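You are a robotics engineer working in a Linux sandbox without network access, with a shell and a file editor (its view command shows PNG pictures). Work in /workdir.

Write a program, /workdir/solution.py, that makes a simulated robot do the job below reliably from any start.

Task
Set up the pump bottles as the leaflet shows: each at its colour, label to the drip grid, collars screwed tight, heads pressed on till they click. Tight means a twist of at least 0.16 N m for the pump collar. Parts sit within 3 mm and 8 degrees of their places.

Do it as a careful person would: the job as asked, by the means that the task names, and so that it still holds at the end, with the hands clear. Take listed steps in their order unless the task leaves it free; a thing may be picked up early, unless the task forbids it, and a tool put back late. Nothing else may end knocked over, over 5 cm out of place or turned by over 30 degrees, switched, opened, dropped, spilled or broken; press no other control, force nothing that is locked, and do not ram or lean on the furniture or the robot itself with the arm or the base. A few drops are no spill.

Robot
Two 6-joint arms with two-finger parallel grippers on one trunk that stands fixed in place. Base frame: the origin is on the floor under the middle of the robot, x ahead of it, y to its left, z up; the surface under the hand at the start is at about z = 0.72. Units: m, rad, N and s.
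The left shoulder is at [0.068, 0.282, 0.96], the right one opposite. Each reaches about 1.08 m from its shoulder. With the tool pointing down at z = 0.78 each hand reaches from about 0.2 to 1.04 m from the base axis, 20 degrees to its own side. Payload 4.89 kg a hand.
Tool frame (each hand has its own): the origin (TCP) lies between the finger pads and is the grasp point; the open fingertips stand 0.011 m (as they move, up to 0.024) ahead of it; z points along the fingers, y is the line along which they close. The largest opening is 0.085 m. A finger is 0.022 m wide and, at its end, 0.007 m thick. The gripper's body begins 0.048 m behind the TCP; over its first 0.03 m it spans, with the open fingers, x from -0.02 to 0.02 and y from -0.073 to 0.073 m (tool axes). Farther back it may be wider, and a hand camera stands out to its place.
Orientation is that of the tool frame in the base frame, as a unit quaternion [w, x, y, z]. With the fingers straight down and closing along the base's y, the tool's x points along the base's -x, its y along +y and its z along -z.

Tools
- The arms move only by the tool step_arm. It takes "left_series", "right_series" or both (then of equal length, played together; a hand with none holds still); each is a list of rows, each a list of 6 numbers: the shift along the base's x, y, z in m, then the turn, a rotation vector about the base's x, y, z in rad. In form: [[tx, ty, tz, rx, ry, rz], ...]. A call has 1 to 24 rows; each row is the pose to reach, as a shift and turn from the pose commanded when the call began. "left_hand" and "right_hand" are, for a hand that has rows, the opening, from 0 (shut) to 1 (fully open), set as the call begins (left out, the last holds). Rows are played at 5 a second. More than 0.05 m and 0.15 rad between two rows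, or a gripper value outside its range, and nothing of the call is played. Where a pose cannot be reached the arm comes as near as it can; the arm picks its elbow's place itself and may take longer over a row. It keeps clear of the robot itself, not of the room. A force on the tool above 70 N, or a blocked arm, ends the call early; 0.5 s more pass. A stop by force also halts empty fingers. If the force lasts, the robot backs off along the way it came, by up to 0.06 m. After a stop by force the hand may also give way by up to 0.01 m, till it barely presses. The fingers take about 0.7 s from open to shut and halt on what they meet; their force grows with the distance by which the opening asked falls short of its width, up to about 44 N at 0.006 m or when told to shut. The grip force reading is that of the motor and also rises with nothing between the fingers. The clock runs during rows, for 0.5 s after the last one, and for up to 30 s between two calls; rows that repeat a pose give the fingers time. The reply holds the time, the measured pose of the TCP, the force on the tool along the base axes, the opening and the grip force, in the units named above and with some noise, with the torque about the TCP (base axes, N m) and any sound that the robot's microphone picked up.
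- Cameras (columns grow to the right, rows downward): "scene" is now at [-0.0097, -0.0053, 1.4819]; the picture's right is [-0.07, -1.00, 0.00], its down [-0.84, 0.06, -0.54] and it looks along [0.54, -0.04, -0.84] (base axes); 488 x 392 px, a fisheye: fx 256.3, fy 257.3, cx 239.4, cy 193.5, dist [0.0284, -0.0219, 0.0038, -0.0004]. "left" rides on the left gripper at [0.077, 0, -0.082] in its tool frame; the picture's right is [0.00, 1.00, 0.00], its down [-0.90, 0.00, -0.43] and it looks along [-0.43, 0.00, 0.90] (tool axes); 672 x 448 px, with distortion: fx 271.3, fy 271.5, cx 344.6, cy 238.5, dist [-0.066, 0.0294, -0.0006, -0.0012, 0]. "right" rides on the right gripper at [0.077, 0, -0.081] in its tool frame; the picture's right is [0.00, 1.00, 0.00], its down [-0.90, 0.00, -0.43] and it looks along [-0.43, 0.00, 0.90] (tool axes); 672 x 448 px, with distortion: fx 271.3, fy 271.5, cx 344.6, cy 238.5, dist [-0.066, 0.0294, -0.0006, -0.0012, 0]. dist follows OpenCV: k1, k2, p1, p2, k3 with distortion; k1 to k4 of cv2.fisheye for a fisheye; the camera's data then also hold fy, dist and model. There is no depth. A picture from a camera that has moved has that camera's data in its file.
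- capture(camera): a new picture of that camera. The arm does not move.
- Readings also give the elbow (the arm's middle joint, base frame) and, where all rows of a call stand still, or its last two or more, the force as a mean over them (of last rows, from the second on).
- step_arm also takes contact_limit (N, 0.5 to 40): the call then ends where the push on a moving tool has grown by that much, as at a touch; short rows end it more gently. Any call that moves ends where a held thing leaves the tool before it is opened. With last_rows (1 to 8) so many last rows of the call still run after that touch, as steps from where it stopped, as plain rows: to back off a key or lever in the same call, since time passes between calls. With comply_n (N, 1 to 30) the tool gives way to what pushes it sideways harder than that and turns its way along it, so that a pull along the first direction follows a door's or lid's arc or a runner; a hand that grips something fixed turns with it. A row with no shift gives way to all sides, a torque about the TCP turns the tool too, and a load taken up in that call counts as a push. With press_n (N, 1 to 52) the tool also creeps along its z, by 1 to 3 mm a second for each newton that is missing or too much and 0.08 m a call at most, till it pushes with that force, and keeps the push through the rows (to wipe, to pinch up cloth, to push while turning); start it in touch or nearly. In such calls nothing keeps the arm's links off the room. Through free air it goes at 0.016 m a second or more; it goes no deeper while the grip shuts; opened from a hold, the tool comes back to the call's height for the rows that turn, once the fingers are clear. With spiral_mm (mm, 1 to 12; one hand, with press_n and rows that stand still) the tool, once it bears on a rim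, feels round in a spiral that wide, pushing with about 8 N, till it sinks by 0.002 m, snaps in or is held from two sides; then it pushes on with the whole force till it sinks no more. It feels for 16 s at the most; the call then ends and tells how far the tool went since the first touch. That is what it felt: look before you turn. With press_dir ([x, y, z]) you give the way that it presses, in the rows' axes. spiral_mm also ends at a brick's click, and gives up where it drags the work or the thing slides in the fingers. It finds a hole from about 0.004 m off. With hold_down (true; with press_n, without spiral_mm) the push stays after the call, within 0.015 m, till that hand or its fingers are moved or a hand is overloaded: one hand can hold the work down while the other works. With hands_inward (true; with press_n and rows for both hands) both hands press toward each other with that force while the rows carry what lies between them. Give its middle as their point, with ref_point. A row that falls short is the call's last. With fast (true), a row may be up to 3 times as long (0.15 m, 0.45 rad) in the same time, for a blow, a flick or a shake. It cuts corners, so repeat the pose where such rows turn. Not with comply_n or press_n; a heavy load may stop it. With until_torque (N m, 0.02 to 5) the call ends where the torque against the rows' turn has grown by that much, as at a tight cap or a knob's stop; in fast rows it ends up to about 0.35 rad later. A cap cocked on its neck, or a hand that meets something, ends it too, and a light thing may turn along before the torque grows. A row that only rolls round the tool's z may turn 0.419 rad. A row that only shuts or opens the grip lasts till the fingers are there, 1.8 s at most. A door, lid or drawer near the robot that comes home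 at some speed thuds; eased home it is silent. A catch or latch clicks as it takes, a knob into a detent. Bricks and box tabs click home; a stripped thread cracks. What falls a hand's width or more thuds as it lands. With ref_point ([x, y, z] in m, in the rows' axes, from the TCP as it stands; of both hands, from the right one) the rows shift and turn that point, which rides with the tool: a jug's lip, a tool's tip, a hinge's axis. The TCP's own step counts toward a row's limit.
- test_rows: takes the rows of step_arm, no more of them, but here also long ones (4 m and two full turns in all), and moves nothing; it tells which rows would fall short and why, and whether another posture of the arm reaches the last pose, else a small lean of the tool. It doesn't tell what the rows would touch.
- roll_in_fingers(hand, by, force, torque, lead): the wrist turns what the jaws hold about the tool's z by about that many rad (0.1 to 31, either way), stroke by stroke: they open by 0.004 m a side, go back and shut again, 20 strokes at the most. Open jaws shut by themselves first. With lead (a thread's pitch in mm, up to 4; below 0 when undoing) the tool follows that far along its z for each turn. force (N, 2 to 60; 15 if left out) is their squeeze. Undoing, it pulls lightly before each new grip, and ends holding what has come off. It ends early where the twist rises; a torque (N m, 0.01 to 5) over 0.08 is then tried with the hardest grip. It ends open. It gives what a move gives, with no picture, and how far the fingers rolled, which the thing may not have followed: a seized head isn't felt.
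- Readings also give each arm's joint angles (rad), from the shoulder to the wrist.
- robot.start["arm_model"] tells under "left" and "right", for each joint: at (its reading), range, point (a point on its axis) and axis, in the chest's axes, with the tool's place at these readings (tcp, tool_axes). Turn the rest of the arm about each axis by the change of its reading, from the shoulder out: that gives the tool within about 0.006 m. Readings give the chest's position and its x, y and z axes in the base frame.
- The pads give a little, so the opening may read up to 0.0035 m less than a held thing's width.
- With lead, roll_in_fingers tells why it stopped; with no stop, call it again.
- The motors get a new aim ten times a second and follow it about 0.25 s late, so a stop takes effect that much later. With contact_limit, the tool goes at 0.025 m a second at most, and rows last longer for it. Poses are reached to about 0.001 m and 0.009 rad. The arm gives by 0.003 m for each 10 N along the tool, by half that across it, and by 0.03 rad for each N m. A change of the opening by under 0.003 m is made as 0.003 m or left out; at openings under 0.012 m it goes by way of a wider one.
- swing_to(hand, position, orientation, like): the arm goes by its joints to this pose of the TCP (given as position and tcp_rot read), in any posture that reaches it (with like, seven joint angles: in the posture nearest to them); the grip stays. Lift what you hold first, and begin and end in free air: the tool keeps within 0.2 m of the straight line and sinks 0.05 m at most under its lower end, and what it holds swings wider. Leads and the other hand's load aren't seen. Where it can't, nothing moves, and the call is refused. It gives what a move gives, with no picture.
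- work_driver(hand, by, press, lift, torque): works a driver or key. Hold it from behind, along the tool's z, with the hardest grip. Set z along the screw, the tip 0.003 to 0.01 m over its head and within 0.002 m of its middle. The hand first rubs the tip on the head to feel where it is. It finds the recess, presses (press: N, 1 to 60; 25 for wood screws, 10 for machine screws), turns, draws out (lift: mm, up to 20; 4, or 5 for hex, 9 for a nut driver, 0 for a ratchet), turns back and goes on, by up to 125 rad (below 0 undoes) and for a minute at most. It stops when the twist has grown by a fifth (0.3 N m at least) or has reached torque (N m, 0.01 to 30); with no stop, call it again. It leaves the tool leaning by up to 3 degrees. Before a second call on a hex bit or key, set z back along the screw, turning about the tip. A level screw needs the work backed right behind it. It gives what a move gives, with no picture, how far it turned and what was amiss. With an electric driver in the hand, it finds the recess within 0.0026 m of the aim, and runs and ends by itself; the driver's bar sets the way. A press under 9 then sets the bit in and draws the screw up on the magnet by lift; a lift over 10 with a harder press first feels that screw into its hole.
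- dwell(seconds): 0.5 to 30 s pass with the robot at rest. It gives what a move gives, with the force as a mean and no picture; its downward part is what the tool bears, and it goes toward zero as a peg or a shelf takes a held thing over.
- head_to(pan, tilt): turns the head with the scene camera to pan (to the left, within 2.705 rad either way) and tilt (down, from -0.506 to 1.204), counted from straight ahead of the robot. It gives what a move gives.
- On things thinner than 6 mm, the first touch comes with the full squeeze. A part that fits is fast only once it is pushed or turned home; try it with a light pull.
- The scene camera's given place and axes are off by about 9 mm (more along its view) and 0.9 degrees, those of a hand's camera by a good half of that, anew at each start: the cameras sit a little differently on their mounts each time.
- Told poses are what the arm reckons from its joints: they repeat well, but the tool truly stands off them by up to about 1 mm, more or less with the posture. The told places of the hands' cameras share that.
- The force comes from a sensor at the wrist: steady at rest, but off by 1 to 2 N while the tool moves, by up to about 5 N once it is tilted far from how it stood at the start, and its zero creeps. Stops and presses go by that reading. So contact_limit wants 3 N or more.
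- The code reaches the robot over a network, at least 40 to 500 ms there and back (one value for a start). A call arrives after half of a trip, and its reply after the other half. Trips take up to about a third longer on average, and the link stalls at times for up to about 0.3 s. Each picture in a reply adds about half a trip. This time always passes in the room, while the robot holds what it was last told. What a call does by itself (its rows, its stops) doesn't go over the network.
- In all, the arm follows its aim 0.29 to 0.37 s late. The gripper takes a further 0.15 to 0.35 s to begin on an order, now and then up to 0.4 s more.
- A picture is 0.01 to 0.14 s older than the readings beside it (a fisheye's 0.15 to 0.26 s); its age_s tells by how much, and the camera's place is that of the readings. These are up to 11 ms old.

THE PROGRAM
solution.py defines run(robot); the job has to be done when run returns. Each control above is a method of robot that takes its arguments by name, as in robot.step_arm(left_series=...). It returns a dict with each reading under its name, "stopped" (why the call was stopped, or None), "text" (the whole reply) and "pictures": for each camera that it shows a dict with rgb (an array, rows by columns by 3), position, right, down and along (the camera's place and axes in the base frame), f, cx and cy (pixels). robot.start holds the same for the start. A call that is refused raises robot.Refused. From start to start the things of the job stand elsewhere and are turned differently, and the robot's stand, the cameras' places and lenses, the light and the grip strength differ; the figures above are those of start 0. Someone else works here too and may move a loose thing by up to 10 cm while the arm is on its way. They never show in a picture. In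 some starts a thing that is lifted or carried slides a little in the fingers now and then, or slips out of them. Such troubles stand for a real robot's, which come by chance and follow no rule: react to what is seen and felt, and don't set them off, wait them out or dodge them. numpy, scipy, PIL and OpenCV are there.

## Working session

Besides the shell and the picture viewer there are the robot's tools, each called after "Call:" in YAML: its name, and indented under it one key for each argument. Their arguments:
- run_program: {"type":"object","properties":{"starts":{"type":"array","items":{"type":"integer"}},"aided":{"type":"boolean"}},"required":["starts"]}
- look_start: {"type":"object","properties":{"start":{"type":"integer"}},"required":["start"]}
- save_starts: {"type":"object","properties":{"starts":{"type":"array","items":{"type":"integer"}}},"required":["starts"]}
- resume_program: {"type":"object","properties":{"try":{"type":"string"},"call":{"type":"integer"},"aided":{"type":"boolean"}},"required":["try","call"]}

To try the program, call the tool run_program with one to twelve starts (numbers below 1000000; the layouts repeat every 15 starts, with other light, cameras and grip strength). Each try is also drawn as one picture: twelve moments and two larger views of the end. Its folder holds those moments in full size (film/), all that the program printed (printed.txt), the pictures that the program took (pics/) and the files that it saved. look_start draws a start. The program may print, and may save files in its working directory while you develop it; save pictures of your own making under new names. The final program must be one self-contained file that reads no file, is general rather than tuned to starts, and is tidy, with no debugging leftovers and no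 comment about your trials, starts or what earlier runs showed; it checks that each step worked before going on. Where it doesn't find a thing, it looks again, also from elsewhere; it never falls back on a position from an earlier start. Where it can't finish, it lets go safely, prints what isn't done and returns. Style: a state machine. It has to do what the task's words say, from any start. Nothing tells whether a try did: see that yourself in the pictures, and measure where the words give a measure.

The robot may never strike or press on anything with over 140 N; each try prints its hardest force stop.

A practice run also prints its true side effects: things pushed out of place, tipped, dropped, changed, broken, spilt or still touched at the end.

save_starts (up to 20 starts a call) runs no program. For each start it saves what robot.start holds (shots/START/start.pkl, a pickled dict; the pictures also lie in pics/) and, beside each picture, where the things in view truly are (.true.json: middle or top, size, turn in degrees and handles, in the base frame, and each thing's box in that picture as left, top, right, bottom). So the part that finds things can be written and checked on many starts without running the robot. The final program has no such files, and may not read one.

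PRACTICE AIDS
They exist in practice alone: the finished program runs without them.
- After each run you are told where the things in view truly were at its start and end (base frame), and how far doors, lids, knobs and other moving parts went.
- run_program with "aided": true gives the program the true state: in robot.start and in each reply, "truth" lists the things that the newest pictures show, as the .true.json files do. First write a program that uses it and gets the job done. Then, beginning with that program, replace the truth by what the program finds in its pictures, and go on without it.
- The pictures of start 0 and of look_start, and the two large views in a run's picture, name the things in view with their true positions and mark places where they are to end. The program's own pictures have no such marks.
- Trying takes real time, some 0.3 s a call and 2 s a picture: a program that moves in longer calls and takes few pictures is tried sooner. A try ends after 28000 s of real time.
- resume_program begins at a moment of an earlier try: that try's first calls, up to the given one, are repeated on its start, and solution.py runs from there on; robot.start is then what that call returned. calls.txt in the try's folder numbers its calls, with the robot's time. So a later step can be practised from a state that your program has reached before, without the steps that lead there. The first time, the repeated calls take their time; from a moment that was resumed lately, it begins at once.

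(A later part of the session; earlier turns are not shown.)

Call:
run_program:
  starts: [34,36,28,18]

```text
start 34: the program ran to its end; ended at 172 s after 54 calls; force stops 0; side effects: none; picture: runs/043_start34/film.png
truly, at the start (base frame, m): bamboo bottle stand middle [0.706, 0.196, 0.74], turned -118.0 degrees; teal bottle middle [0.953, 0.365, 0.781], turned -130.0 degrees; pump insert middle [0.565, -0.035, 0.786], turned -137.0 degrees; orange bottle middle [0.907, 0.309, 0.781], turned -130.0 degrees; pump insert middle [0.517, -0.079, 0.786], turned -137.0 degrees; purple bottle middle [1.0, 0.42, 0.781], turned -130.0 degrees; pump insert middle [0.47, -0.123, 0.786], turned -137.0 degrees; drip grid middle [0.862, 0.442, 0.731], turned -130.0 degrees; pump collar middle [0.506, 0.034, 0.732], turned -137.0 degrees; pump head middle [0.452, 0.092, 0.733], turned -137.0 degrees; pump collar middle [0.456, -0.013, 0.732], turned -137.0 degrees; pump head middle [0.402, 0.046, 0.733], turned -137.0 degrees; pump collar middle [0.406, -0.059, 0.732], turned -137.0 degrees; pump head middle [0.352, 0.0, 0.733], turned -137.0 degrees; pump parts tray middle [0.46, -0.016, 0.766], turned -137.0 degrees; pump bottle leaflet middle [0.868, -0.035, 0.853], turned -139.0 degrees
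truly, at the end (base frame, m): bamboo bottle stand middle [0.706, 0.196, 0.74], turned -118.0 degrees; teal bottle middle [0.953, 0.365, 0.781], turned -130.0 degrees; pump insert middle [0.565, -0.035, 0.786], turned -137.0 degrees; orange bottle middle [0.907, 0.309, 0.781], turned -130.0 degrees; pump insert middle [0.517, -0.079, 0.786], turned -137.0 degrees; purple bottle middle [1.0, 0.42, 0.781], turned -130.0 degrees; pump insert middle [0.47, -0.123, 0.786], turned -137.0 degrees; drip grid middle [0.668, 0.216, 0.739], turned 62.0 degrees; pump collar middle [0.506, 0.034, 0.732], turned -137.0 degrees; pump head middle [0.452, 0.092, 0.733], turned -137.0 degrees; pump collar middle [0.456, -0.013, 0.732], turned -137.0 degrees; pump head middle [0.402, 0.046, 0.733], turned -137.0 degrees; pump collar middle [0.406, -0.059, 0.732], turned -137.0 degrees; pump head middle [0.352, 0.0, 0.733], turned -137.0 degrees; pump bottle leaflet middle [0.868, -0.035, 0.853], turned -139.0 degrees; pump parts tray middle [0.46, -0.016, 0.766], turned -137.0 degrees
Not done: teal bottle at its tab; orange bottle at its tab; purple bottle at its tab; insert in the teal bottle; insert in the orange bottle; insert in the purple bottle; collar tight on the teal bottle; collar tight on the orange bottle; collar tight on the purple bottle; head clicked onto the teal bottle; head clicked onto the orange bottle; head clicked onto the purple bottle

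start 36: the program ran to its end; ended at 176 s after 58 calls; force stops 0; side effects: none; picture: runs/043_start36/film.png
truly, at the start (base frame, m): bamboo bottle stand middle [0.724, 0.122, 0.74], turned -122.0 degrees; teal bottle middle [0.976, 0.267, 0.781], turned -138.0 degrees; pump insert middle [0.6, -0.131, 0.786], turned -133.0 degrees; orange bottle middle [0.921, 0.219, 0.781], turned -138.0 degrees; pump insert middle [0.556, -0.179, 0.786], turned -133.0 degrees; purple bottle middle [1.03, 0.316, 0.781], turned -138.0 degrees; pump insert middle [0.512, -0.227, 0.786], turned -133.0 degrees; drip grid middle [0.896, 0.357, 0.731], turned -138.0 degrees; pump collar middle [0.536, -0.068, 0.732], turned -133.0 degrees; pump head middle [0.477, -0.014, 0.733], turned -133.0 degrees; pump collar middle [0.49, -0.118, 0.732], turned -133.0 degrees; pump head middle [0.431, -0.064, 0.733], turned -133.0 degrees; pump collar middle [0.444, -0.168, 0.732], turned -133.0 degrees; pump head middle [0.385, -0.115, 0.733], turned -133.0 degrees; pump parts tray middle [0.493, -0.122, 0.766], turned -133.0 degrees; empty bottle tray middle [0.936, 0.312, 0.728], turned -138.0 degrees
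truly, at the end (base frame, m): bamboo bottle stand middle [0.724, 0.122, 0.74], turned -122.0 degrees; teal bottle middle [0.976, 0.267, 0.781], turned -138.0 degrees; pump insert middle [0.6, -0.131, 0.786], turned -133.0 degrees; orange bottle middle [0.921, 0.219, 0.781], turned -138.0 degrees; pump insert middle [0.556, -0.179, 0.786], turned -133.0 degrees; purple bottle middle [1.03, 0.316, 0.781], turned -138.0 degrees; pump insert middle [0.512, -0.227, 0.786], turned -133.0 degrees; drip grid middle [0.687, 0.144, 0.739], turned 58.0 degrees; pump collar middle [0.536, -0.068, 0.732], turned -133.0 degrees; pump head middle [0.477, -0.014, 0.733], turned -133.0 degrees; pump collar middle [0.49, -0.118, 0.732], turned -133.0 degrees; pump head middle [0.431, -0.064, 0.733], turned -133.0 degrees; pump collar middle [0.444, -0.168, 0.732], turned -133.0 degrees; pump head middle [0.385, -0.115, 0.733], turned -133.0 degrees; empty bottle tray middle [0.936, 0.312, 0.728], turned -138.0 degrees; pump parts tray middle [0.493, -0.122, 0.766], turned -133.0 degrees
Interrupted in CARRY: row 1 steps farther than a row can; nothing moved
Interrupted in CARRY: the arm fell short
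Not done: teal bottle at its tab; orange bottle at its tab; purple bottle at its tab; insert in the teal bottle; insert in the orange bottle; insert in the purple bottle; collar tight on the teal bottle; collar tight on the orange bottle; collar tight on the purple bottle; head clicked onto the teal bottle; head clicked onto the orange bottle; head clicked onto the purple bottle

start 28: the program ran to its end; ended at 563 s after 140 calls; force stops 0; side effects: none; picture: runs/043_start28/film.png
truly, at the start (base frame, m): bamboo bottle stand middle [0.71, 0.115, 0.74], turned -115.0 degrees; teal bottle middle [0.975, 0.305, 0.781], turned -135.0 degrees; pump insert middle [0.568, -0.101, 0.786], turned -135.0 degrees; orange bottle middle [0.924, 0.253, 0.781], turned -135.0 degrees; pump insert middle [0.522, -0.147, 0.786], turned -135.0 degrees; purple bottle middle [1.026, 0.357, 0.781], turned -135.0 degrees; pump insert middle [0.476, -0.193, 0.786], turned -135.0 degrees; drip grid middle [0.889, 0.389, 0.731], turned -135.0 degrees; pump collar middle [0.506, -0.035, 0.732], turned -135.0 degrees; pump head middle [0.45, 0.021, 0.733], turned -135.0 degrees; pump collar middle [0.458, -0.083, 0.732], turned -135.0 degrees; pump head middle [0.402, -0.027, 0.733], turned -135.0 degrees; pump collar middle [0.41, -0.131, 0.732], turned -135.0 degrees; pump head middle [0.354, -0.075, 0.733], turned -135.0 degrees; pump bottle leaflet middle [0.884, -0.096, 0.853], turned -130.0 degrees; pump parts tray middle [0.462, -0.087, 0.766], turned -135.0 degrees
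truly, at the end (base frame, m): bamboo bottle stand middle [0.71, 0.115, 0.74], turned -115.0 degrees; teal bottle middle [0.975, 0.305, 0.781], turned -135.0 degrees; pump insert middle [0.568, -0.101, 0.786], turned -135.0 degrees; orange bottle middle [0.925, 0.252, 0.781], turned -134.0 degrees; pump insert middle [0.522, -0.147, 0.786], turned -135.0 degrees; purple bottle middle [1.026, 0.357, 0.781], turned -135.0 degrees; pump insert middle [0.476, -0.193, 0.786], turned -135.0 degrees; drip grid middle [0.951, 0.35, 0.731], turned -129.0 degrees; pump collar middle [0.506, -0.035, 0.732], turned -135.0 degrees; pump head middle [0.45, 0.021, 0.733], turned -135.0 degrees; pump collar middle [0.458, -0.083, 0.732], turned -135.0 degrees; pump head middle [0.402, -0.027, 0.733], turned -135.0 degrees; pump collar middle [0.41, -0.131, 0.732], turned -135.0 degrees; pump head middle [0.354, -0.075, 0.733], turned -135.0 degrees; empty bottle tray middle [0.932, 0.347, 0.728], turned -135.0 degrees
No way to take the drip grid where it is.
No way to take the drip grid where it is.
No way to take the drip grid where it is.
No way to take the drip grid where it is.
No way to take the drip grid where it is.
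No way to take the drip grid where it is.
Not done: drip grid in its frame; teal bottle at its tab; orange bottle at its tab; purple bottle at its tab; insert in the teal bottle; insert in the orange bottle; insert in the purple bottle; collar tight on the teal bottle; collar tight on the orange bottle; collar tight on the purple bottle; head clicked onto the teal bottle; head clicked onto the orange bottle; head clicked onto the purple bottle

start 18: the program ran to its end; ended at 189 s after 65 calls; force stops 0; side effects: none; picture: runs/043_start18/film.png
truly, at the start (base frame, m): bamboo bottle stand middle [0.767, 0.151, 0.74], turned -136.0 degrees; teal bottle middle [1.069, 0.353, 0.781], turned -134.0 degrees; pump insert middle [0.674, -0.061, 0.786], turned -132.0 degrees; orange bottle middle [1.018, 0.3, 0.781], turned -134.0 degrees; pump insert middle [0.631, -0.11, 0.786], turned -132.0 degrees; purple bottle middle [1.119, 0.405, 0.781], turned -134.0 degrees; pump insert middle [0.588, -0.158, 0.786], turned -132.0 degrees; drip grid middle [0.982, 0.436, 0.731], turned -134.0 degrees; pump collar middle [0.609, 0.001, 0.732], turned -132.0 degrees; pump head middle [0.55, 0.054, 0.733], turned -132.0 degrees; pump collar middle [0.565, -0.029, 0.732], turned -21.0 degrees; pump head middle [0.504, 0.003, 0.733], turned -132.0 degrees; pump collar middle [0.519, -0.101, 0.732], turned -132.0 degrees; pump parts tray middle [0.568, -0.053, 0.766], turned -132.0 degrees
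truly, at the end (base frame, m): bamboo bottle stand middle [0.767, 0.151, 0.74], turned -136.0 degrees; teal bottle middle [1.069, 0.353, 0.781], turned -134.0 degrees; pump insert middle [0.674, -0.061, 0.786], turned -132.0 degrees; orange bottle middle [1.018, 0.3, 0.781], turned -134.0 degrees; pump insert middle [0.631, -0.11, 0.786], turned -132.0 degrees; purple bottle middle [1.119, 0.405, 0.781], turned -134.0 degrees; pump insert middle [0.588, -0.158, 0.786], turned -132.0 degrees; drip grid middle [0.737, 0.183, 0.739], turned -136.0 degrees; pump collar middle [0.609, 0.001, 0.732], turned -132.0 degrees; pump head middle [0.55, 0.054, 0.733], turned -132.0 degrees; pump collar middle [0.565, -0.029, 0.732], turned -21.0 degrees; pump head middle [0.504, 0.003, 0.733], turned -132.0 degrees; pump collar middle [0.519, -0.101, 0.732], turned -132.0 degrees; pump head middle [0.459, -0.048, 0.733], turned -132.0 degrees; pump parts tray middle [0.568, -0.053, 0.766], turned -132.0 degrees; pump bottle leaflet middle [1.042, -0.012, 0.853], turned -127.0 degrees
Not done: teal bottle at its tab; orange bottle at its tab; purple bottle at its tab; insert in the teal bottle; insert in the orange bottle; insert in the purple bottle; collar tight on the teal bottle; collar tight on the orange bottle; collar tight on the purple bottle; head clicked onto the teal bottle; head clicked onto the orange bottle; head clicked onto the purple bottle
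```

```bash
cd /workdir; ls; ls runs | tail -20; wc -l src/*.py; cat dev/dragh.py
```

```text
__pycache__
backup
build.sh
dev
pics
runs
shots
solution.py
src
start0
039_start23
039_start26
040_start18
040_start27
040_start28
040_start29
040_start30
040_start31
040_start32
040_start34
040_start35
040_start36
040_start39
040_start40
041_start34
042_start35
043_start18
043_start28
043_start34
043_start36
  264 src/a_geom.py
  156 src/b_shapes.py
  178 src/c_view.py
  299 src/d_search.py
  172 src/e_arm.py
  880 src/f_job.py
 1949 total


# ---- dev: first push the grid up to the bottles
_ap,_ch=Job.approach,Job.choose; _seen=set()
def _approach(s):
    k=s.thing.kind
    if k in _seen or k is not GRID_KIND: return _ap(s)
    st=_ap(s)
    if st is not State.GRASP: return st
    _seen.add(k)
    gap,ends={0:(36,1),1:(22,1),2:(36,0),3:(30,0)}[int(np.argmin(np.abs(np.array([706,724,710,767])-s.stand.p[0]*1e3)))]
    if not ends: GRID_KIND.offsets=(0,)
    _say('HARNESS',gap,ends)
    mid=np.mean([t.pose.p for t in s.loose if t.kind.shape is BOTTLE],0); n=s.thing.pose.R[:,1]; d=(mid-s.thing.pose.p)@n; n=n*np.sign(d)
    start=Pose(s.thing.pose.p-n*0.0335+EZ*0.004,tool_axes(np.arctan2(n[1],n[0])))@Pose(-EZ*fingertip(0))
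    end=start.shifted(n*(abs(d)-0.0406-gap*MM+0.0044))
    keep=Planner.sweep; Planner.sweep=lambda *a:(start,end)
    try: return s.sweep()
    finally: Planner.sweep=keep
Job.approach=_approach
Job.choose=lambda s: State.DONE if s.steps[0].done else _ch(s)
```

```bash
cd /workdir; cat runs/043_start28/printed.txt | head -50; wc runs/043_start28/trace.txt; head -c 9000 runs/043_start28/trace.txt
```

```text
No way to take the drip grid where it is.
No way to take the drip grid where it is.
No way to take the drip grid where it is.
No way to take the drip grid where it is.
No way to take the drip grid where it is.
No way to take the drip grid where it is.
Not done: drip grid in its frame; teal bottle at its tab; orange bottle at its tab; purple bottle at its tab; insert in the teal bottle; insert in the orange bottle; insert in the purple bottle; collar tight on the teal bottle; collar tight on the orange bottle; collar tight on the purple bottle; head clicked onto the teal bottle; head clicked onto the orange bottle; head clicked onto the purple bottle
  348  3492 19633 runs/043_start28/trace.txt
PARK 1 
  #1 t4 r17   [ 349.6 -550.2 1100.1] j-0.86 F [0.3, 0.2, -0.3] Tz -0.01 o85.3 
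SURVEY 1 
  #2 t7 r11 o=85  [ 638.1  470.2 1079.8] j-0.23 F [-0.2, 0.3, 0.1] Tz 0.00 o85.3 
  #3 look
  #4 t10 r12 o=85  [ 585.4  174.5 1080.3] j-0.23 F [-0.3, 0.8, -0.4] Tz 0.01 o85.3 
  #5 look
  #6 t13 r12 o=85  [ 392.6  -54.9 1079.6] j-0.23 F [0.2, 0.5, 0.1] Tz 0.00 o85.3 
  #7 look
  #8 t16 r10 o=85  [ 507.7 -218.7 1080.1] j-0.18 F [0.9, -0.1, -0.4] Tz -0.02 o85.3 
  #9 look
  #10 t20 r15 o=85  [ 767.7   90.7 1080. ] j-0.18 F [0.8, 0.0, -0.2] Tz -0.01 o85.3 
  #11 look
  #12 t24 r15 o=85  [ 836.8  487.5 1080. ] j-0.18 F [0.5, -0.4, 0.0] Tz 0.01 o85.3 
  #13 look
    find STAND+0 0.8s [713.3 115.9 716. ] y-114.9 l0.1 n611 s0.91
    find STAND+0 0.8s [712.3 116.4 717.6] y-114.8 l0.2 n611 s0.93
    find STAND+0 0.4s [712.5 116.6 718.3] y-114.6 l0.5 n611 s0.91
    find STAND+0 0.5s 
    find STAND+0 0.6s [712.1 116.2 718.5] y-114.7 l0.5 n481 s0.92
    find STAND+0 0.6s 
CALIBRATE 1 
  #14 t31 r15   [715.8 119.9 892.4] j1.03 F [-0.1, 0.3, 0.0] Tz 0.00 o85.3 
  #15 look
  #16 t35 r15   [660.2 139.6 880.5] j-0.22 F [1.1, -0.9, 0.0] Tz 0.04 o85.3 
  #17 look
  #18 t39 r14   [712.5 111.4 892.6] j-1.31 F [-0.3, 0.3, -0.4] Tz 0.01 o85.3 
  #19 look
  #20 t42 r14   [740.2 103.5 889.3] j-0.16 F [-0.9, 0.2, -0.2] Tz 0.01 o85.3 
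  #21 look
    find STAND 0.2s [713.3 115.9 716. ] y-114.9 l0.1 n611 s0.91
    find STAND 0.3s [712.3 116.4 717.6] y-114.8 l0.2 n611 s0.93
    find STAND 0.2s [712.5 116.6 718.3] y-114.6 l0.5 n611 s0.91
    find STAND 0.0s 
    find STAND 0.1s [712.1 116.2 718.5] y-114.7 l0.5 n481 s0.92
    find STAND 0.0s 
    find STAND 0.3s [711.8 118.3 718.3] y-114.7 l0.1 n611 s0.86
    find STAND 0.2s [712.5 115.6 719.2] y-114.7 l0.2 n611 s0.95
    find STAND 0.3s [710.  115.  718.2] y-114.7 l0.3 n611 s0.87
    find STAND 0.2s [712.  115.7 718.3] y-114.8 l0.2 n611 s0.90
    fit STAND d [-0.1 -0.  -0.6] [0. 0. 0.] n 4894 s 0.90
TAKE_STOCK 1 
    find TRAY 1.2s [931.3 348.3 719.4] y45.6 l0.0 n814 s0.67 | [462.  -85.5 719.8] y45.2 l0.0 n663 s0.63
    find LEAFLET 2.1s [811.2 -33.  720.3] y-130.3 l0.0 n432 s0.67
    find GRID 4.2s [888.3 390.5 724.1] y45.5 l0.0 n1200 s0.98
    find BOTTLE 4.9s [974.  306.7 724. ] y-134.3 l0.0 n725 s0.86
    find BOTTLE 3.0s [923.1 254.7 723.9] y-134.6 l0.0 n514 s0.93
    find BOTTLE 6.8s [1024.9  358.5  724. ] y-133.9 l0.0 n778 s0.88
    find INSERT_TOP 1.7s [568.  -99.4 812.9] y0.0 l0.0 n349 s0.87 | [ 476.5 -191.5  813. ] y0.0 l0.0 n312 s0.85 | [ 522.3 -145.7  813. ] y0.0 l0.0 n313 s0.81
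    find COLLAR_TOP 1.4s [506.2 -33.7 724. ] y0.0 l0.0 n192 s0.99 | [458.3 -81.8 724. ] y0.0 l0.0 n192 s0.99 | [ 410.3 -129.9  724. ] y0.0 l0.0 n192 s0.97
    find HEAD 2.2s [360.6 -80.6 723.8] y-135.3 l0.0 n170 s0.99 | [408.5 -32.6 723.8] y-135.0 l0.0 n169 s0.99 | [456.4  15.6 724. ] y-134.9 l0.0 n168 s0.99
CHOOSE 1 
APPROACH 1 drip grid in its frame
    plan 0.1s [888.3 390.5 724.1] y45.5 l0.0 heading 46 tilt -0 stretch 0.719 roll 0.67 cost 0.7 w 36.0
  #22 t76 r14 o=45  [888.2 390.9 893.7] j0.66 F [-0.4, -0.3, -0.2] Tz 0.00 o45.1 
  #23 look
    find GRID 0.6s [888.5 390.3 724.2] y-134.5 l0.0 n298 s0.99
HARNESS 36 0
SWEEP 0 drip grid in its frame
  #24 t81 r18 o=0  [864.5 413.6 892.9] j-0.94 F [-0.4, 0.1, -0.3] Tz -0.01 o0.0 
  #25 t87 r16  conta=5 [864.6 413.7 782.4] j-0.93 F [-0.4, 0.5, 0.6] Tz 0.01 o0.0 
  #26 t90 r13  conta=4 [865.  413.7 752.5] j-0.93 F [-0.2, 0.0, 0.3] Tz 0.01 o0.0 
  #27 t94 r14  conta=6 [898.3 379.8 752.6] j-0.89 F [-0.5, 0.9, -0.1] Tz -0.02 o0.0 
  #28 t94 r1   [895.9 383.  753. ] j-0.89 F [0.1, 0.1, -0.3] Tz 0.01 o0.0 
  #29 t97 r7   [895.5 383.  792.7] j-0.89 F [-0.2, 0.2, -0.7] Tz 0.00 o0.0 
LOOK_AROUND 1 drip grid in its frame
  #30 t100 r14 o=85  [922.8 363.8 936. ] j-1.75 F [0.2, 0.5, -0.4] Tz -0.01 o85.3 
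  #31 look
  #32 t104 r18 o=85  [916.5 356.4 936. ] j-0.00 F [0.1, 0.3, -0.2] Tz 0.00 o85.3 
  #33 look
  #34 t109 r18 o=85  [923.9 349.8 935.1] j1.76 F [-0.4, 0.9, -0.1] Tz 0.01 o85.3 
  #35 look
    fit STAND+0 d [-0.1  0.2 -0. ] [ 0.   0.  -0.1] n 55 s 0.91
    find STAND+0 0.1s [710.1 117.1 719.3] y-115.0 l0.0 n55 s0.93
    find GRID 3.0s [951.3 351.9 723.4] y50.7 l0.0 n866 s0.92
CHOOSE 2 drip grid in its frame
APPROACH 2 drip grid in its frame
    plan 0.3s [951.3 351.9 723.4] y50.7 l0.0 None
SWEEP 1 drip grid in its frame
    sweep 9.2s [951.3 351.9 723.4] y50.7 l0.0 None
SURVEY 2 drip grid in its frame
  #36 t126 r21 o=85  [ 620.7  569.1 1079.9] j-0.23 F [0.3, -0.4, -0.3] Tz 0.02 o85.3 
  #37 look
  #38 t130 r12 o=85  [ 620.   270.4 1080.2] j-0.24 F [-0.1, 0.6, -0.3] Tz 0.01 o85.3 
  #39 look
  #40 t133 r12 o=85  [ 470.2    9.4 1080.1] j-0.23 F [0.0, 0.6, -0.2] Tz -0.01 o85.3 
  #41 look
  #42 t136 r9 o=85  [ 611.7 -131.2 1080. ] j-0.18 F [0.9, -0.2, -0.5] Tz -0.03 o85.3 
  #43 look
  #44 t139 r15 o=85  [ 813.2  217.8 1079.9] j-0.18 F [0.6, 0.0, -0.1] Tz 0.00 o85.3 
  #45 look
  #46 t143 r15 o=85  [ 813.6  622.  1079.7] j-0.18 F [0.4, 0.4, -0.1] Tz -0.02 o85.3 
  #47 look
    find STAND+0 0.8s 
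    find STAND+0 0.7s [710.1 116.7 719.7] y-114.8 l0.0 n611 s0.92
    find STAND+0 0.6s [710.  117.1 719.8] y-114.8 l0.0 n611 s0.92
    find STAND+0 0.4s 
    find STAND+0 0.5s [710.4 117.3 719.6] y-114.8 l0.0 n463 s0.86
    find STAND+0 0.6s 
TAKE_STOCK 2 drip grid in its frame
    find TRAY 1.2s [931.6 348.3 719.4] y45.5 l0.0 n973 s0.66 | [462.2 -85.7 720. ] y45.1 l0.0 n503 s0.70
    find LEAFLET 2.1s [811.6 -33.  720.2] y-130.3 l0.0 n396 s0.70
    find GRID 4.1s [951.2 351.6 723.9] y50.7 l0.0 n1098 s0.93
    find BOTTLE 4.9s [974.  306.7 723.9] y-134.1 l0.0 n954 s0.81
    find BOTTLE 4.9s [924.2 253.5 724. ] y-134.3 l0.0 n1025 s0.92
    find BOTTLE 4.2s [1024.9  358.4  724. ] y-134.2 l0.0 n579 s0.82
    find INSERT_TOP 1.7s [568.2 -99.4 812.9] y0.0 l0.0 n311 s0.81 | [ 522.4 -145.5  813. ] y0.0 l0.0 n295 s0.74 | [ 476.5 -191.8  813. ] y0.0 l0.0 n199 s0.83
    find COLLAR_TOP 1.4s [506.5 -33.5 724. ] y0.0 l0.0 n192 s1.00 | [ 410.6 -129.7  724. ] y0.0 l0.0 n192 s0.98 | [458.6 -81.6 724. ] y0.0 l0.0 n192 s0.98
    find HEAD 2.4s [408.8 -32.2 723.9] y-135.1 l0.0 n171 s1.00 | [456.8  15.8 723.9] y-134.7 l0.0 n169 s0.99 | [361.  -80.2 723.9] y-134.9 l0.0 n167 s0.99
CHOOSE 3 drip grid in its frame
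APPROACH 3 drip grid in its frame
    plan 0.2s [951.2 351.6 723.9] y50.7 l0.0 None
LOOK_AROUND 2 drip grid in its frame
  #48 t177 r18 o=85  [940.3 358.4 935.4] j-1.32 F [-0.4, 0.2, 0.2] Tz 0.01 o85.3 
  #49 look
  #50 t182 r18 o=85  [937.1 348.7 935.7] j0.44 F [0.0, 0.4, 0.0] Tz 0.00 o85.3 
  #51 look
  #52 t186 r18 o=85  [940.1 346.5 936.1] j2.19 F [-0.1, 0.6, -0.3] Tz 0.01 o85.3 
  #53 look
    fit STAND+0 d [0. 0. 0.] [0. 0. 0.] n 0 s 0.00
    find STAND+0 0.0s 
    find GRID 2.5s [951.4 351.8 723.8] y50.8 l0.0 n829 s0.95
CHOOSE 4 drip grid in its frame
APPROACH 4 drip grid in its frame
    plan 0.3s [951.4 351.8 723.8] y50.8 l0.0 None
SWEEP 2 drip grid in its frame
    sweep 9.2s [951.4 351.8 723.8] y50.8 l0.0 None
SURVEY 3 drip grid in its frame
  #54 t204 r24 o=85  [ 639.1  389.2 1080.2] j-0.23 F [0.3, 0.4, -0.6] Tz 0.02 o85.3 
  #55 t205 r3 o=85  [ 639.2  389.2 1080.2] j-0.23 F [0.4, 0.3, -0.2] Tz 0.02 o85.3 
  #56 look
  #57 t208 r12 o=85  [ 547.   104.  1079.8] j-0.24 F [-0.1, 0.0, -0.1] Tz 0.01 o85.3 
  #58 look
  #59 t212 r12 o=85  [ 323.   -96.7 1081.1] j-0.23 F [0.2, 0.1, 0.2] Tz 0.00 o85.3 
  #60 look
  #61 t214 r10 o=85  [ 414.5 -274.5 1079.5] j-0.18 F [0.7, -0.4, -0.1] Tz 0.00 o85.3 
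  #62 look
  #63 t218 r15 o=85  [ 715.    -4.7 1080.2] j-0.18 F [0.4, -0.2, -0.3] Tz 0.00 o85.3 
  #64 look
  #65 t222 r15 o=85  [ 838.9  379.3 1080. ] j-0.18 F [0.5, -0.5, -0.1] Tz 0.02 o85.3 
  #66 look
    find STAND+0 0.7s [710.4 116.8 719.6] y-114.8 l0.0 n611 s0.92
    find STAND+0 0.8s [710.  116.9 719.7] y-114.9 l0.0 n611 s0.93
    find STAND+0 0.7s 
    find STAND+0 0.1s 
    find STAND+0 0.6s [710.1 116.8 719.6] y-114.8 l0.0 n475 s0.89
    find STAND+0 0.6s 
TAKE_STOCK 3 drip grid in its frame
    find TRAY 1.1s [930.9 348.2 719.5] y45.5 l0.0 n813 s0.64 | [460.1 -83.5 720. ] y45.1 l0.0 n733 s0.63
    find LEAFLET 2.1s [810.9 -33.5 720.2] y-130.3 l0.0 n370 s0.74
    find GRID 5.2s [950.5 351.5 724.2] y51.0 l0.0 n1105 s0.92
    find BOTTLE 4.3s [973.6 306.4 724. ] y-134.2 l0.0 n862 s0.81
    find BOTTLE 5.1s [923.9 253.3 724. ] y-134.3 l0.0 n928 s0.91
    find BOTTLE 6.7s [1024.2  358.2  724.2] y-134.1 l0.0 n671 s0.84
    find INSERT_TOP 1.4s [568.2 -99.6 812.9] y0.0 l0.0 n391 s0.87 | [ 522.3 -145.6  813.1] y0.0 l0.0 n393 s0.87 | [ 476.4 -191.7  813. ] y0.0 l0.0 n350 s0.88
    find COLLAR_TOP 1.3s [506.5 -33.4 723.8] y0.0 l0.0 n288 s0.98 | [ 410.4 -129.7  724. ] y0.0 l0.0 n192 s1.00 | [458.4 -81.7 723.9] y0.0 l0.0 n192 s0.95 | [1001.8  419.2  724. ] y0.0 l0.0 n288 s0.60
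    find HEAD 2.4s [457.   15.9 723.7] y-134.8 l0.0 n250 s0.99 | [360.6 -80.5 723.8] y-135.1 l0.0 n170 s0.99 | [408.6 -32.1 723.9] y-134.3 l0.0 n168 s0.99
CHOOSE 5 drip grid in its frame
APPROACH 5 drip grid in its frame
    plan 0.3s 
```

```bash
cd /workdir; sed -n 1,440p src/f_job.py
```

```text
# ----------------------------------------------------------------------------------------------
# How each kind of thing is taken, and where it goes
# ----------------------------------------------------------------------------------------------

@dataclass(eq=False)
class Kind:
    """Lengths are in mm and angles in degrees; of several choices the first are liked best."""
    name: str
    shape: Shape
    look: Look
    tumbled: Tumbled
    period: float           # the turn after which it looks the same
    width: float            # between the pads
    tips: tuple             # how far above its origin the fingertips stay: low, or high enough for a tray's rim
    headings: tuple         # of the tool, in the thing's frame
    lift: float             # how far it is drawn straight up
    entry: float            # how far above its seat it begins to go on or in
    loose_at: float = 0     # how far above its seat it may stop while it isn't fastened
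    tilts: tuple = (0, 5, -5, 10, -10, 15, 20, 25, 30, 35, 40)
    offsets: tuple = (0,)   # of the grip, along its x axis

    def grip(self, heading=90, tilt=0, tips=None):
        """The tool's pose in the thing's frame."""
        axes, slope = tool_axes(heading * DEG, tilt * DEG), np.sin(tilt * DEG)
        point = EZ * ((tips or self.tips[0]) + 11 * abs(slope)) + turn(EZ * heading * DEG) @ EX * 9 * slope
        return Pose(point * MM - axes[:, 2] * fingertip(self.width * MM), axes)

    def spins(self, step):
        """The turns, in its own frame, after which it looks the same."""
        return [Pose().spun(spin * DEG) for spin in np.arange(0, 360, max(self.period, step))]

    def rolled(self, pose):
        """The poses that look different to which it can roll between the pads."""
        return [pose @ Pose().spun(spin * DEG) for spin in (range(-40, 41, 10) if self.period == 360 else (0,))]

    def turned_like(self, pose, other):
        """Of the poses that look the same, the one that is turned most like the other."""
        change = (other.inverse() @ pose).yaw
        return pose @ Pose().spun(wrap(change, self.period * DEG) - change)


ROUND = 0.01
GRID_KIND = Kind("drip grid", GRID, GRID_LOOK, GRID_TUMBLED, period=180, width=36, tips=(7, 11.7), headings=(180,),
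                 lift=30, entry=4.6, tilts=(0, 10, -10, 20, -20, 30, -30, 40, -40, -50), offsets=(0, 40, -40, 78, -78))
BOTTLE_KINDS = {colour: Kind(f"{colour} bottle", BOTTLE, bottle_look(colour), bottle_tumbled(colour), period=360, width=24,
                             tips=(99.5,), headings=(130, 115, 145, 100, 160, 85, 175, 70, 190, 45, 215), lift=30,
                             entry=STAND_TOP - STAND_FLOOR, tilts=tuple(range(20, 66, 5))) for colour in COLOURS}
INSERT_KIND = Kind("insert", INSERT, INSERT_LOOK, INSERT_TUMBLED, period=ROUND, width=14, tips=(4.5,), headings=(90,),
                   lift=95, entry=84)
COLLAR_KIND = Kind("collar", COLLAR_TOP, COLLAR_LOOK, COLLAR_TUMBLED, period=ROUND, width=32, tips=(3, 11.9),
                   headings=(90,), lift=25, entry=STEM_TOP - COLLAR_SEAT, loose_at=THREAD_START - COLLAR_SEAT)
HEAD_KIND = Kind("head", HEAD, HEAD_LOOK, HEAD_TUMBLED, period=360, width=21, tips=(2, 12.5),
                 headings=(90, 75, 105, 60, 120), lift=25, entry=STEM_TOP - HEAD_SEAT, loose_at=5)
KINDS = (GRID_KIND, *BOTTLE_KINDS.values(), INSERT_KIND, COLLAR_KIND, HEAD_KIND)


@dataclass(eq=False)
class Thing:
    kind: Kind
    pose: Pose
    astray: bool = False    # it doesn't stand upright on a floor
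    views: tuple = ()       # in which it was last seen from near

    @property
    def shape(self):
        return self.kind.tumbled.shape if self.astray else self.kind.shape

    @property
    def middle(self):
        return self.pose.at(self.shape.middle)

    def fit(self, views, screens):
        if self.astray:
            return self.kind.tumbled.fit(self.pose, views, screens)
        return fit_shape(self.kind.look.shape, self.pose, views, standing(self.pose, height=2 * MM), screens=screens)


@dataclass(eq=False)
class Step:
    """One thing to be put in its place. The place is in the stand's frame, the seat is that far above it (mm)."""
    name: str
    kind: Kind
    place: Pose
    height: float = 0.0
    fastened: bool = False
    done: bool = False

    @property
    def seat(self):
        return self.place.raised(self.height * MM)


def leaflet_steps(tab_colours):
    pockets = {colour: Pose(np.array([x, POCKET_Y, STAND_FLOOR]) * MM) for colour, x in zip(tab_colours, POCKET_X)}
    steps = [Step("drip grid in its frame", GRID_KIND, Pose(np.array([0, GRID_Y, STAND_FLOOR]) * MM))]
    steps += [Step(f"{colour} bottle at its tab", BOTTLE_KINDS[colour], place) for colour, place in pockets.items()]
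    for kind, height, how in ((INSERT_KIND, BOTTLE_HEIGHT, "in"), (COLLAR_KIND, COLLAR_SEAT, "tight on"),
                              (HEAD_KIND, HEAD_SEAT, "clicked onto")):
        steps += [Step(f"{kind.name} {how} the {colour} bottle", kind, place, height) for colour, place in pockets.items()]
    return steps


LYING, UPTURNED = 50 * DEG, 130 * DEG     # the leans from which a thing counts as such
RIGHTING_TILTS = (45, 60, 30, -60, -45, -75)


def gape(width):
    """The opening with which the fingers come and go."""
    return width + 9 * MM


def lowest(shape, pose):
    return pose.at(shape.skin)[:, 2].min()


@dataclass(eq=False)
class Plan:
    """A way to take a thing."""
    cost: float
    pose: Pose          # of the thing, turned as it will be seated
    grip: Pose          # the tool's pose in the thing's frame
    width: float        # between the pads
    rest: Pose = None   # how it is to stand on a floor, if it can't go straight to its seat
    room: float = None  # around the hand as it takes the thing

    @property
    def take(self):
        return self.pose @ self.grip


class Planner:
    """Chooses how to take one kind of thing to a seat, among these obstacles and not at the shunned poses."""

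    def __init__(self, kind, seat, obstacles, shunned):
        self.kind, self.seat, self.shunned = kind, seat, shunned
        self.trays = [pose for shape, pose in obstacles if shape is TRAY]
        self.points = np.vstack([pose.at(shape.skin) for shape, pose in obstacles])

    def clearance(self, opening, tool):
        """The least room, up to 20 mm, that the hand and the wrist have on the way to a pose and from it."""
        gripper, joints = gripper_shape(round(opening, 3), True), Posture(tool).joints
        points = self.points[self.points[:, 2] > lowest(gripper, tool)]
        rooms = [min(cdist(points, joints).min(initial=1), joints[:, 2].min() - TRAY_Z) - JOINT_RADIUS,
                 tool.at(gripper.skin[gripper.skin[:, 2] < -15 * MM])[:, 2].min() - TRAY_Z]
        points = points[np.linalg.norm(points - tool.p, axis=1) < 0.2]
        way = (tool, backed(tool, 0.03), backed(tool, 0.06), tool.raised(0.04))
        return min(rooms + [-gripper.depth(pose.local(points)).max(initial=-20 * MM) for pose in way])

    def usual_ways(self, pose):
        """Grips with which a thing that is about upright goes straight to its seat."""
        kind = self.kind
        for (h, heading), (t, tilt), (k, tips) in itertools.product(*map(enumerate, (kind.headings, kind.tilts, kind.tips))):
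            for offset, spin in itertools.product(kind.offsets, kind.spins(15)):
                grip = kind.grip(heading, tilt, tips).shifted(EX * offset * MM)
                yield Plan(0.4 * h + 0.5 * t + 6 * k + abs(offset) / 5, pose @ spin, grip, kind.width * MM)

    def righting_ways(self, pose):
        """Grips with which a thing that lies can be stood up, or one that stands on its head laid down."""
        tips = self.kind.tips[:1]
        if pose.lean > UPTURNED:
            yield from self.ways(pose, {30: -60, -60: 30}, tips)
        elif self.kind is not INSERT_KIND:
            yield from self.ways(pose, {tilt: tilt for tilt in RIGHTING_TILTS}, tips)
        else:
            for plan in self.ways(pose, {tilt: tilt for tilt in RIGHTING_TILTS}, tips):
                yield from (Plan(plan.cost, pose @ spin, spin.inverse() @ plan.grip, plan.width) for spin in self.kind.spins(30))

    def shifting_ways(self, pose):
        """Grips with which a thing can only be moved, as it is, to where there is more room."""
        kind = self.kind
        if LYING < pose.lean < UPTURNED:
            tilts = {tilt + side: tilt for tilt in (0, 15, 30, -15, -30, 40, 50) for side in (-90, 90)}
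            yield from self.ways(pose, tilts, np.arange(kind.tips[0], kind.shape.low[2] / MM, -30))
        elif kind not in (INSERT_KIND, GRID_KIND):
            yield from self.ways(pose, {tilt: tilt for tilt in (0, 15, 30)}, kind.tips)

    def ways(self, pose, tilts, all_tips):
        """Grips on a thing in any pose. The tilts lead from the tool's tilt on the thing to that at putting it down."""
        kind, shape = self.kind, self.kind.tumbled.shape
        frame, headings = upturned(shape) if pose.lean > UPTURNED else Pose(), range(0, 360, 15)
        if LYING < pose.lean < UPTURNED:
            level = np.arctan2(pose.R[2, 1], pose.R[2, 0]) / DEG
            headings = [level + aside for aside in (0, 180, -25, 25, 155, 205)] + [0, 90, 180, 270]
        corners = lattice((-11, 11), (-20, 20), fingertip(kind.width * MM) / MM) * MM
        for heading, (t, tilt), tips in itertools.product(headings, enumerate(tilts), all_tips):
            take = pose @ frame @ kind.grip(heading, tilt, tips)
            take = take.raised(max(lowest(shape, pose) + 1.5 * MM - take.at(corners)[:, 2].min(), 0))
            if take.R[2, 2] < -0.3 and reachable(take, 0):
                for grip, width in self.pinch(pose.inverse() @ take):
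                    rest = Pose(R=tool_axes(0, tilts[tilt] * DEG)) @ grip.inverse()
                    rest = rest.shifted(-np.r_[rest.at(shape.middle)[:2], lowest(shape, rest)])
                    awkward = rest.at(shape.middle)[2] + np.linalg.norm(grip.p - shape.middle) / 3
                    yield Plan(0.3 * t + 10 * abs(take.R[2, 1]) + awkward / (5 * MM), pose, grip, width, rest)

    def pinch(self, grip):
        """The grip centred on what lies between the pads, and the width of that; nothing if they can't hold it."""
        tip = fingertip(self.kind.width * MM) / MM
        points = lattice(np.arange(-11, 12, 2), np.arange(-40, 40, 0.5), tip - np.arange(0, 30, 1.5)) * MM
        met = points[self.kind.tumbled.shape.depth(grip.at(points)) > -0.25 * MM]
        if len(met):
            first, last = (met[np.abs(met[:, 1] - y) < 0.7 * MM].mean(0) for y in (met[:, 1].min(), met[:, 1].max()))
            width = np.ptp(met[:, 1])
            if (self.kind.width - 1.5) * MM < width < 50 * MM and unit(last - first)[1] > 0.95:
                yield grip @ Pose(EY * (first + last) / 2), width

    def best(self, ways):
        """The best of the ways that the arm can follow, with room for the hand, or None."""
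        kind, plans = self.kind, []
        for plan in ways:
            take = plan.take
            if reachable(take, kind.lift * MM) and (plan.rest or reachable(self.seat @ plan.grip, (kind.entry + 10) * MM)):
                plan.cost += abs(Posture(take).roll)
                plan.cost += 4 * sum(take.distance(other) < 4 * MM and take.angle(other) < 0.4 for other in self.shunned)
                plans.append(plan)
        while plans:
            plan = min(plans, key=lambda plan: plan.cost)
            if plan.room is None:
                plan.room = self.clearance(gape(plan.width), plan.take)
                plan.cost += max(12 - plan.room / MM, 0) ** 2 / 8
                if plan.room > 0:
                    continue
            elif self.layby(plan) if plan.rest else self.clearance(gape(plan.width), self.seat @ plan.grip) > 1 * MM:
                return plan
            plans.remove(plan)
        return None

    def onward(self, pose):
        """The best way to bring the thing from this pose to its seat, or nearer to standing upright."""
        return self.best(self.usual_ways(pose) if pose.lean < LYING else self.righting_ways(pose))

    def plan(self, pose):
        return self.onward(pose) or self.best(self.shifting_ways(pose))

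    def layby(self, plan):
        """A pose in a tray in which the thing can be put down and from which it can be taken again, or None."""
        spots = np.reshape([tray.at(lattice((-70, -35, 0, 35, 70), (-90, -45, 0, 45, 90), 4) * MM)
                            for tray in self.trays], (-1, 3))
        choices = []
        for spot, room in zip(spots, cdist(spots[:, :2], self.points[:, :2]).min(1)):
            for pose in (Pose.upright(*spot, yaw * DEG) @ plan.rest for yaw in range(0, 360, 30)):
                put = pose @ plan.grip
                if room > 40 * MM and reachable(put, 0.1):
                    cost = 8 * np.linalg.norm(spot - SHOULDER) - 25 * min(room, 0.08) + 0.3 * abs(Posture(put).roll)
                    choices.append((cost, pose))
        for _, pose in sorted(choices, key=lambda choice: choice[0])[:120]:
            if self.clearance(gape(plan.width), pose @ plan.grip) > 6 * MM and self.onward(pose):
                return pose
        return None

    def free_shifts(self, shape, pose):
        """The level shifts in which a thing runs into nothing, those that lead into the open first."""
        middle = pose.at(shape.middle)
        points = self.points[np.linalg.norm(self.points - middle, axis=1) < 0.2]

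        def overlap(shift):
            return shape.depth(pose.local(points - shift)).max(initial=-1)

        def gain(shift):
            return cdist([middle + shift + EZ * 40 * MM], points).min(initial=0.09) - 0.2 * np.linalg.norm(shift)

        shifts = [turn(EZ * way * DEG) @ EX * length * MM for way in range(0, 360, 15) for length in (25, 45, 70)]
        allowed = max(overlap(0) + 0.5 * MM, -4 * MM)
        shifts = [shift for shift in shifts if all(overlap(shift * share) < allowed for share in np.linspace(0.1, 1, 10))]
        return sorted(shifts, key=gain, reverse=True)

    def sweep(self, shape, pose):
        """The poses between which the shut fingertips can push a low thing into the open, or None."""
        skin, alone = pose.at(shape.skin), Planner(self.kind, self.seat, [(shape, pose)], [])
        shifts = self.free_shifts(shape, pose)[:16] if np.ptp(skin[:, 2]) < 60 * MM else []
        for share, shift in itertools.product((0.5, 0.3, 0.7, 0.1, 0.9), shifts):
            ahead = unit(shift)
            across = skin @ np.cross(EZ, ahead)
            lane = skin[np.abs(across - across.min() - share * np.ptp(across)) < 4 * MM]
            back = np.r_[lane[(lane @ ahead).argmin(), :2], max(skin[:, 2].min(), TRAY_Z) + 4 * MM]
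            for gap, tilt, aside in itertools.product((20, 16, 12), (0, 15, -15, 30, -30), (0, 180, 90, -90)):
                tip = back - ahead * gap * MM + EZ * 11 * MM * np.sin(abs(tilt) * DEG)
                start = Pose(tip, tool_axes(np.arctan2(ahead[1], ahead[0]) + aside * DEG, tilt * DEG)) @ Pose(-EZ * fingertip(0))
                end = start.shifted(shift + ahead * (gap - 10) * MM)
                if reachable(start, 0.04) and reachable(end, 0.04) and all(
                        planner.clearance(0, tool) > 2.5 * MM for planner, tool in ((alone, start), (self, start), (self, end))):
                    return start, end
        return None


DOWN = [0, 0, -1]
CLEAR_Z = 1.08                  # of the TCP, above everything on the table
TABLE_CIRCLE = (0.7, 0.1), 0.6  # the part of the table that the arm can serve
MOST_VISITS = 12                # of one state for one step
SEEN = 0.42                     # the share of a thing's edges that tells that it is at its seat
TIGHT = 0.27                    # N m, with a margin over the twist that is asked
COLLAR_FREE = 42 * MM           # the opening at which the fingers turn around a collar,
COLLAR_TOUCHED = 30 * MM        # and that at which they grip it lightly
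STROKE_END = 2.6                # of the wrist's last joint, either way


class State(enum.Enum):
    PARK = enum.auto()
    SURVEY = enum.auto()
    CALIBRATE = enum.auto()
    TAKE_STOCK = enum.auto()
    CHOOSE = enum.auto()
    LOOK_AROUND = enum.auto()
    APPROACH = enum.auto()
    SWEEP = enum.auto()
    GRASP = enum.auto()
    SET_DOWN = enum.auto()
    CARRY = enum.auto()
    SEAT = enum.auto()
    VERIFY = enum.auto()
    TIGHTEN = enum.auto()
    ALIGN = enum.auto()
    PRESS = enum.auto()
    RETIGHTEN = enum.auto()
    RECOVER = enum.auto()
    INSPECT = enum.auto()
    GIVE_UP = enum.auto()
    DONE = enum.auto()


class Job:
    """Each state has the method of its name, which returns the next state."""

    def __init__(self, robot):
        self.robot, self.arm = robot, Arm(robot, "left")
        self.visits = Counter()
        self.views = []         # of the last survey
        self.stand = None       # its pose
        self.furniture = []     # shapes and poses of the trays and the leaflet
        self.holes = []         # of the rack: where inserts were seen to hang, the latest first
        self.loose = []         # the things that lie about
        self.steps = []
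        self.step = None        # the one in hand
        self.thing = None       # the thing for that step
        self.plan = None        # how that thing is taken
        self.holding = False
        self.shunned = []       # poses of the tool at which a grasp failed

    def run(self):
        state = State.PARK
        while state is not State.DONE:
            self.visits[state] += 1
            if self.visits[state] > MOST_VISITS:
                state = State.GIVE_UP
            try:
                state = getattr(self, state.name.lower())()
            except (Stopped, self.robot.Refused) as trouble:
                print(f"Interrupted in {state.name}: {trouble}")
                state = State.DONE if state is State.GIVE_UP else State.RECOVER
        undone = [step.name for step in self.steps if not step.done] if self.steps else ["all; the stand wasn't found"]
        print("Not done: " + "; ".join(undone) if undone else "The pump bottles are set up.")

    # ---- what is known

    def assembly(self):
        """The stand with all that is in its place."""
        return Assembly([(STAND, Pose())] + [(step.kind.shape, step.seat) for step in self.steps if step.done])

    def rack(self):
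        """Its shape and pose, once both its outer holes are known."""
        return [(RACK, Pose.upright(*(a + b) / 2, np.arctan2(*(b - a)[1::-1])))
                for a, b in itertools.combinations(self.holes, 2) if abs(np.linalg.norm(a - b) / MM - RACK_SPAN) < 4][:1]

    def around(self):
        """The shapes and poses of what isn't part of the stand, without the thing being worked on."""
        return self.furniture + self.rack() + [(thing.shape, thing.pose) for thing in self.loose if thing is not self.thing]

    def obstacles(self):
        return [(shape, self.stand @ place) for shape, place in self.assembly().parts] + self.around()

    def load(self):
        return [(self.thing.shape, self.arm.pose @ self.plan.grip.inverse())] if self.holding else []

    def planner(self):
        return Planner(self.step.kind, self.stand @ self.step.seat, self.obstacles(), self.shunned)

    def safe_height(self, tool):
        """The height of the TCP at which the hand and its load pass over what stands on their way to a pose."""
        way, top = np.linspace(self.arm.pose.p, tool.p, 12), TRAY_Z + BOTTLE_HEIGHT * MM
        for shape, pose in self.obstacles():
            points = pose.at(shape.skin)
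            if shape is LEAFLET:
                points = points[cdist(points[:, :2], way[:, :2]).min(1) < 0.1]
            top = points[:, 2].max(initial=top)
        carried = [(gripper_shape(0.03, True), Pose())] + [(shape, self.plan.grip.inverse()) for shape, _ in self.load()]
        return top + 25 * MM - min(lowest(shape, Pose(R=at.R) @ place) for at in (tool, self.arm.pose) for shape, place in carried)

    def over(self, tool):
        """The pose at the safe height, or where it is if that is higher, as far as the arm reaches."""
        return within_reach(tool.raised(max(self.safe_height(tool) - tool.p[2], 0)))

    def travel(self, goal, **options):
        self.arm.travel(goal, self.safe_height(goal), **options)

    def hover(self, tool, opening):
        """Go to where the fingers can come down to a pose."""
        self.travel(within_reach(backed(tool, max(self.safe_height(tool) - tool.p[2], 0.04))), opening=opening)

    def collar(self):
        """The step of the collar on the bottle that is being worked on."""
        return next(step for step in self.steps if step.kind is COLLAR_KIND and step.place is self.step.place)

    def still_holding(self):
        return abs(self.arm.opening - self.plan.width) < 4 * MM

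    def missing(self, kind):
        """How many things of a kind are needed and not known."""
        return sum(step.kind is kind and not step.done for step in self.steps) - sum(thing.kind is kind for thing in self.loose)

    def search(self, kind, views, centre, radius, fallen=False):
        """Add the missing things of a kind that stand within a circle, and on request those that have fallen there."""
        if not self.missing(kind):
            return
        fits = find(kind.look, views, centre, radius, self.obstacles())
        found = [(fit.support + 0.1, Thing(kind, fit.pose)) for fit in fits]
        if fallen and sum(fit.support > 0.8 for fit in fits) < self.missing(kind):
            fits = kind.tumbled.find(views, centre, radius, self.obstacles(), hints=[fit.pose for fit in fits])
            found += [(fit.support, Thing(kind, fit.pose, astray=True)) for fit in fits]
            found.sort(key=lambda rated: -rated[0])
        for _, thing in found:
            if self.missing(kind) and all(np.linalg.norm(other.middle - thing.middle) > 15 * MM for other in self.loose):
                self.loose.append(thing)
                if kind is INSERT_KIND and not thing.astray:
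                    self.holes.insert(0, thing.pose.p)

    def follow_stand(self, view):
        """Bring the stand's pose up to date; tells whether it was seen."""
        look, hiding = replace(STAND_LOOK, shape=self.assembly(), support=0.5), self.around() + self.load()
        fits = [fit_shape(look.shape, self.stand, [view], standing(self.stand), screens=hiding)]
        if fits[0].support < 0.76 or fits[0].count < 150:
            fits = find(look, [view], self.stand.p, 0.15, hiding, hints=[fits[0].pose])
        if fits:
            self.stand = Pose.upright(*fits[0].pose.p, fits[0].pose.yaw)
        return bool(fits)

    def follow_load(self, view):
        """Bring the grip up to date: the thing may have slid, swung or rolled between the pads."""
        (shape, held), = self.load()
        ahead, across, along = self.arm.pose.R.T
```

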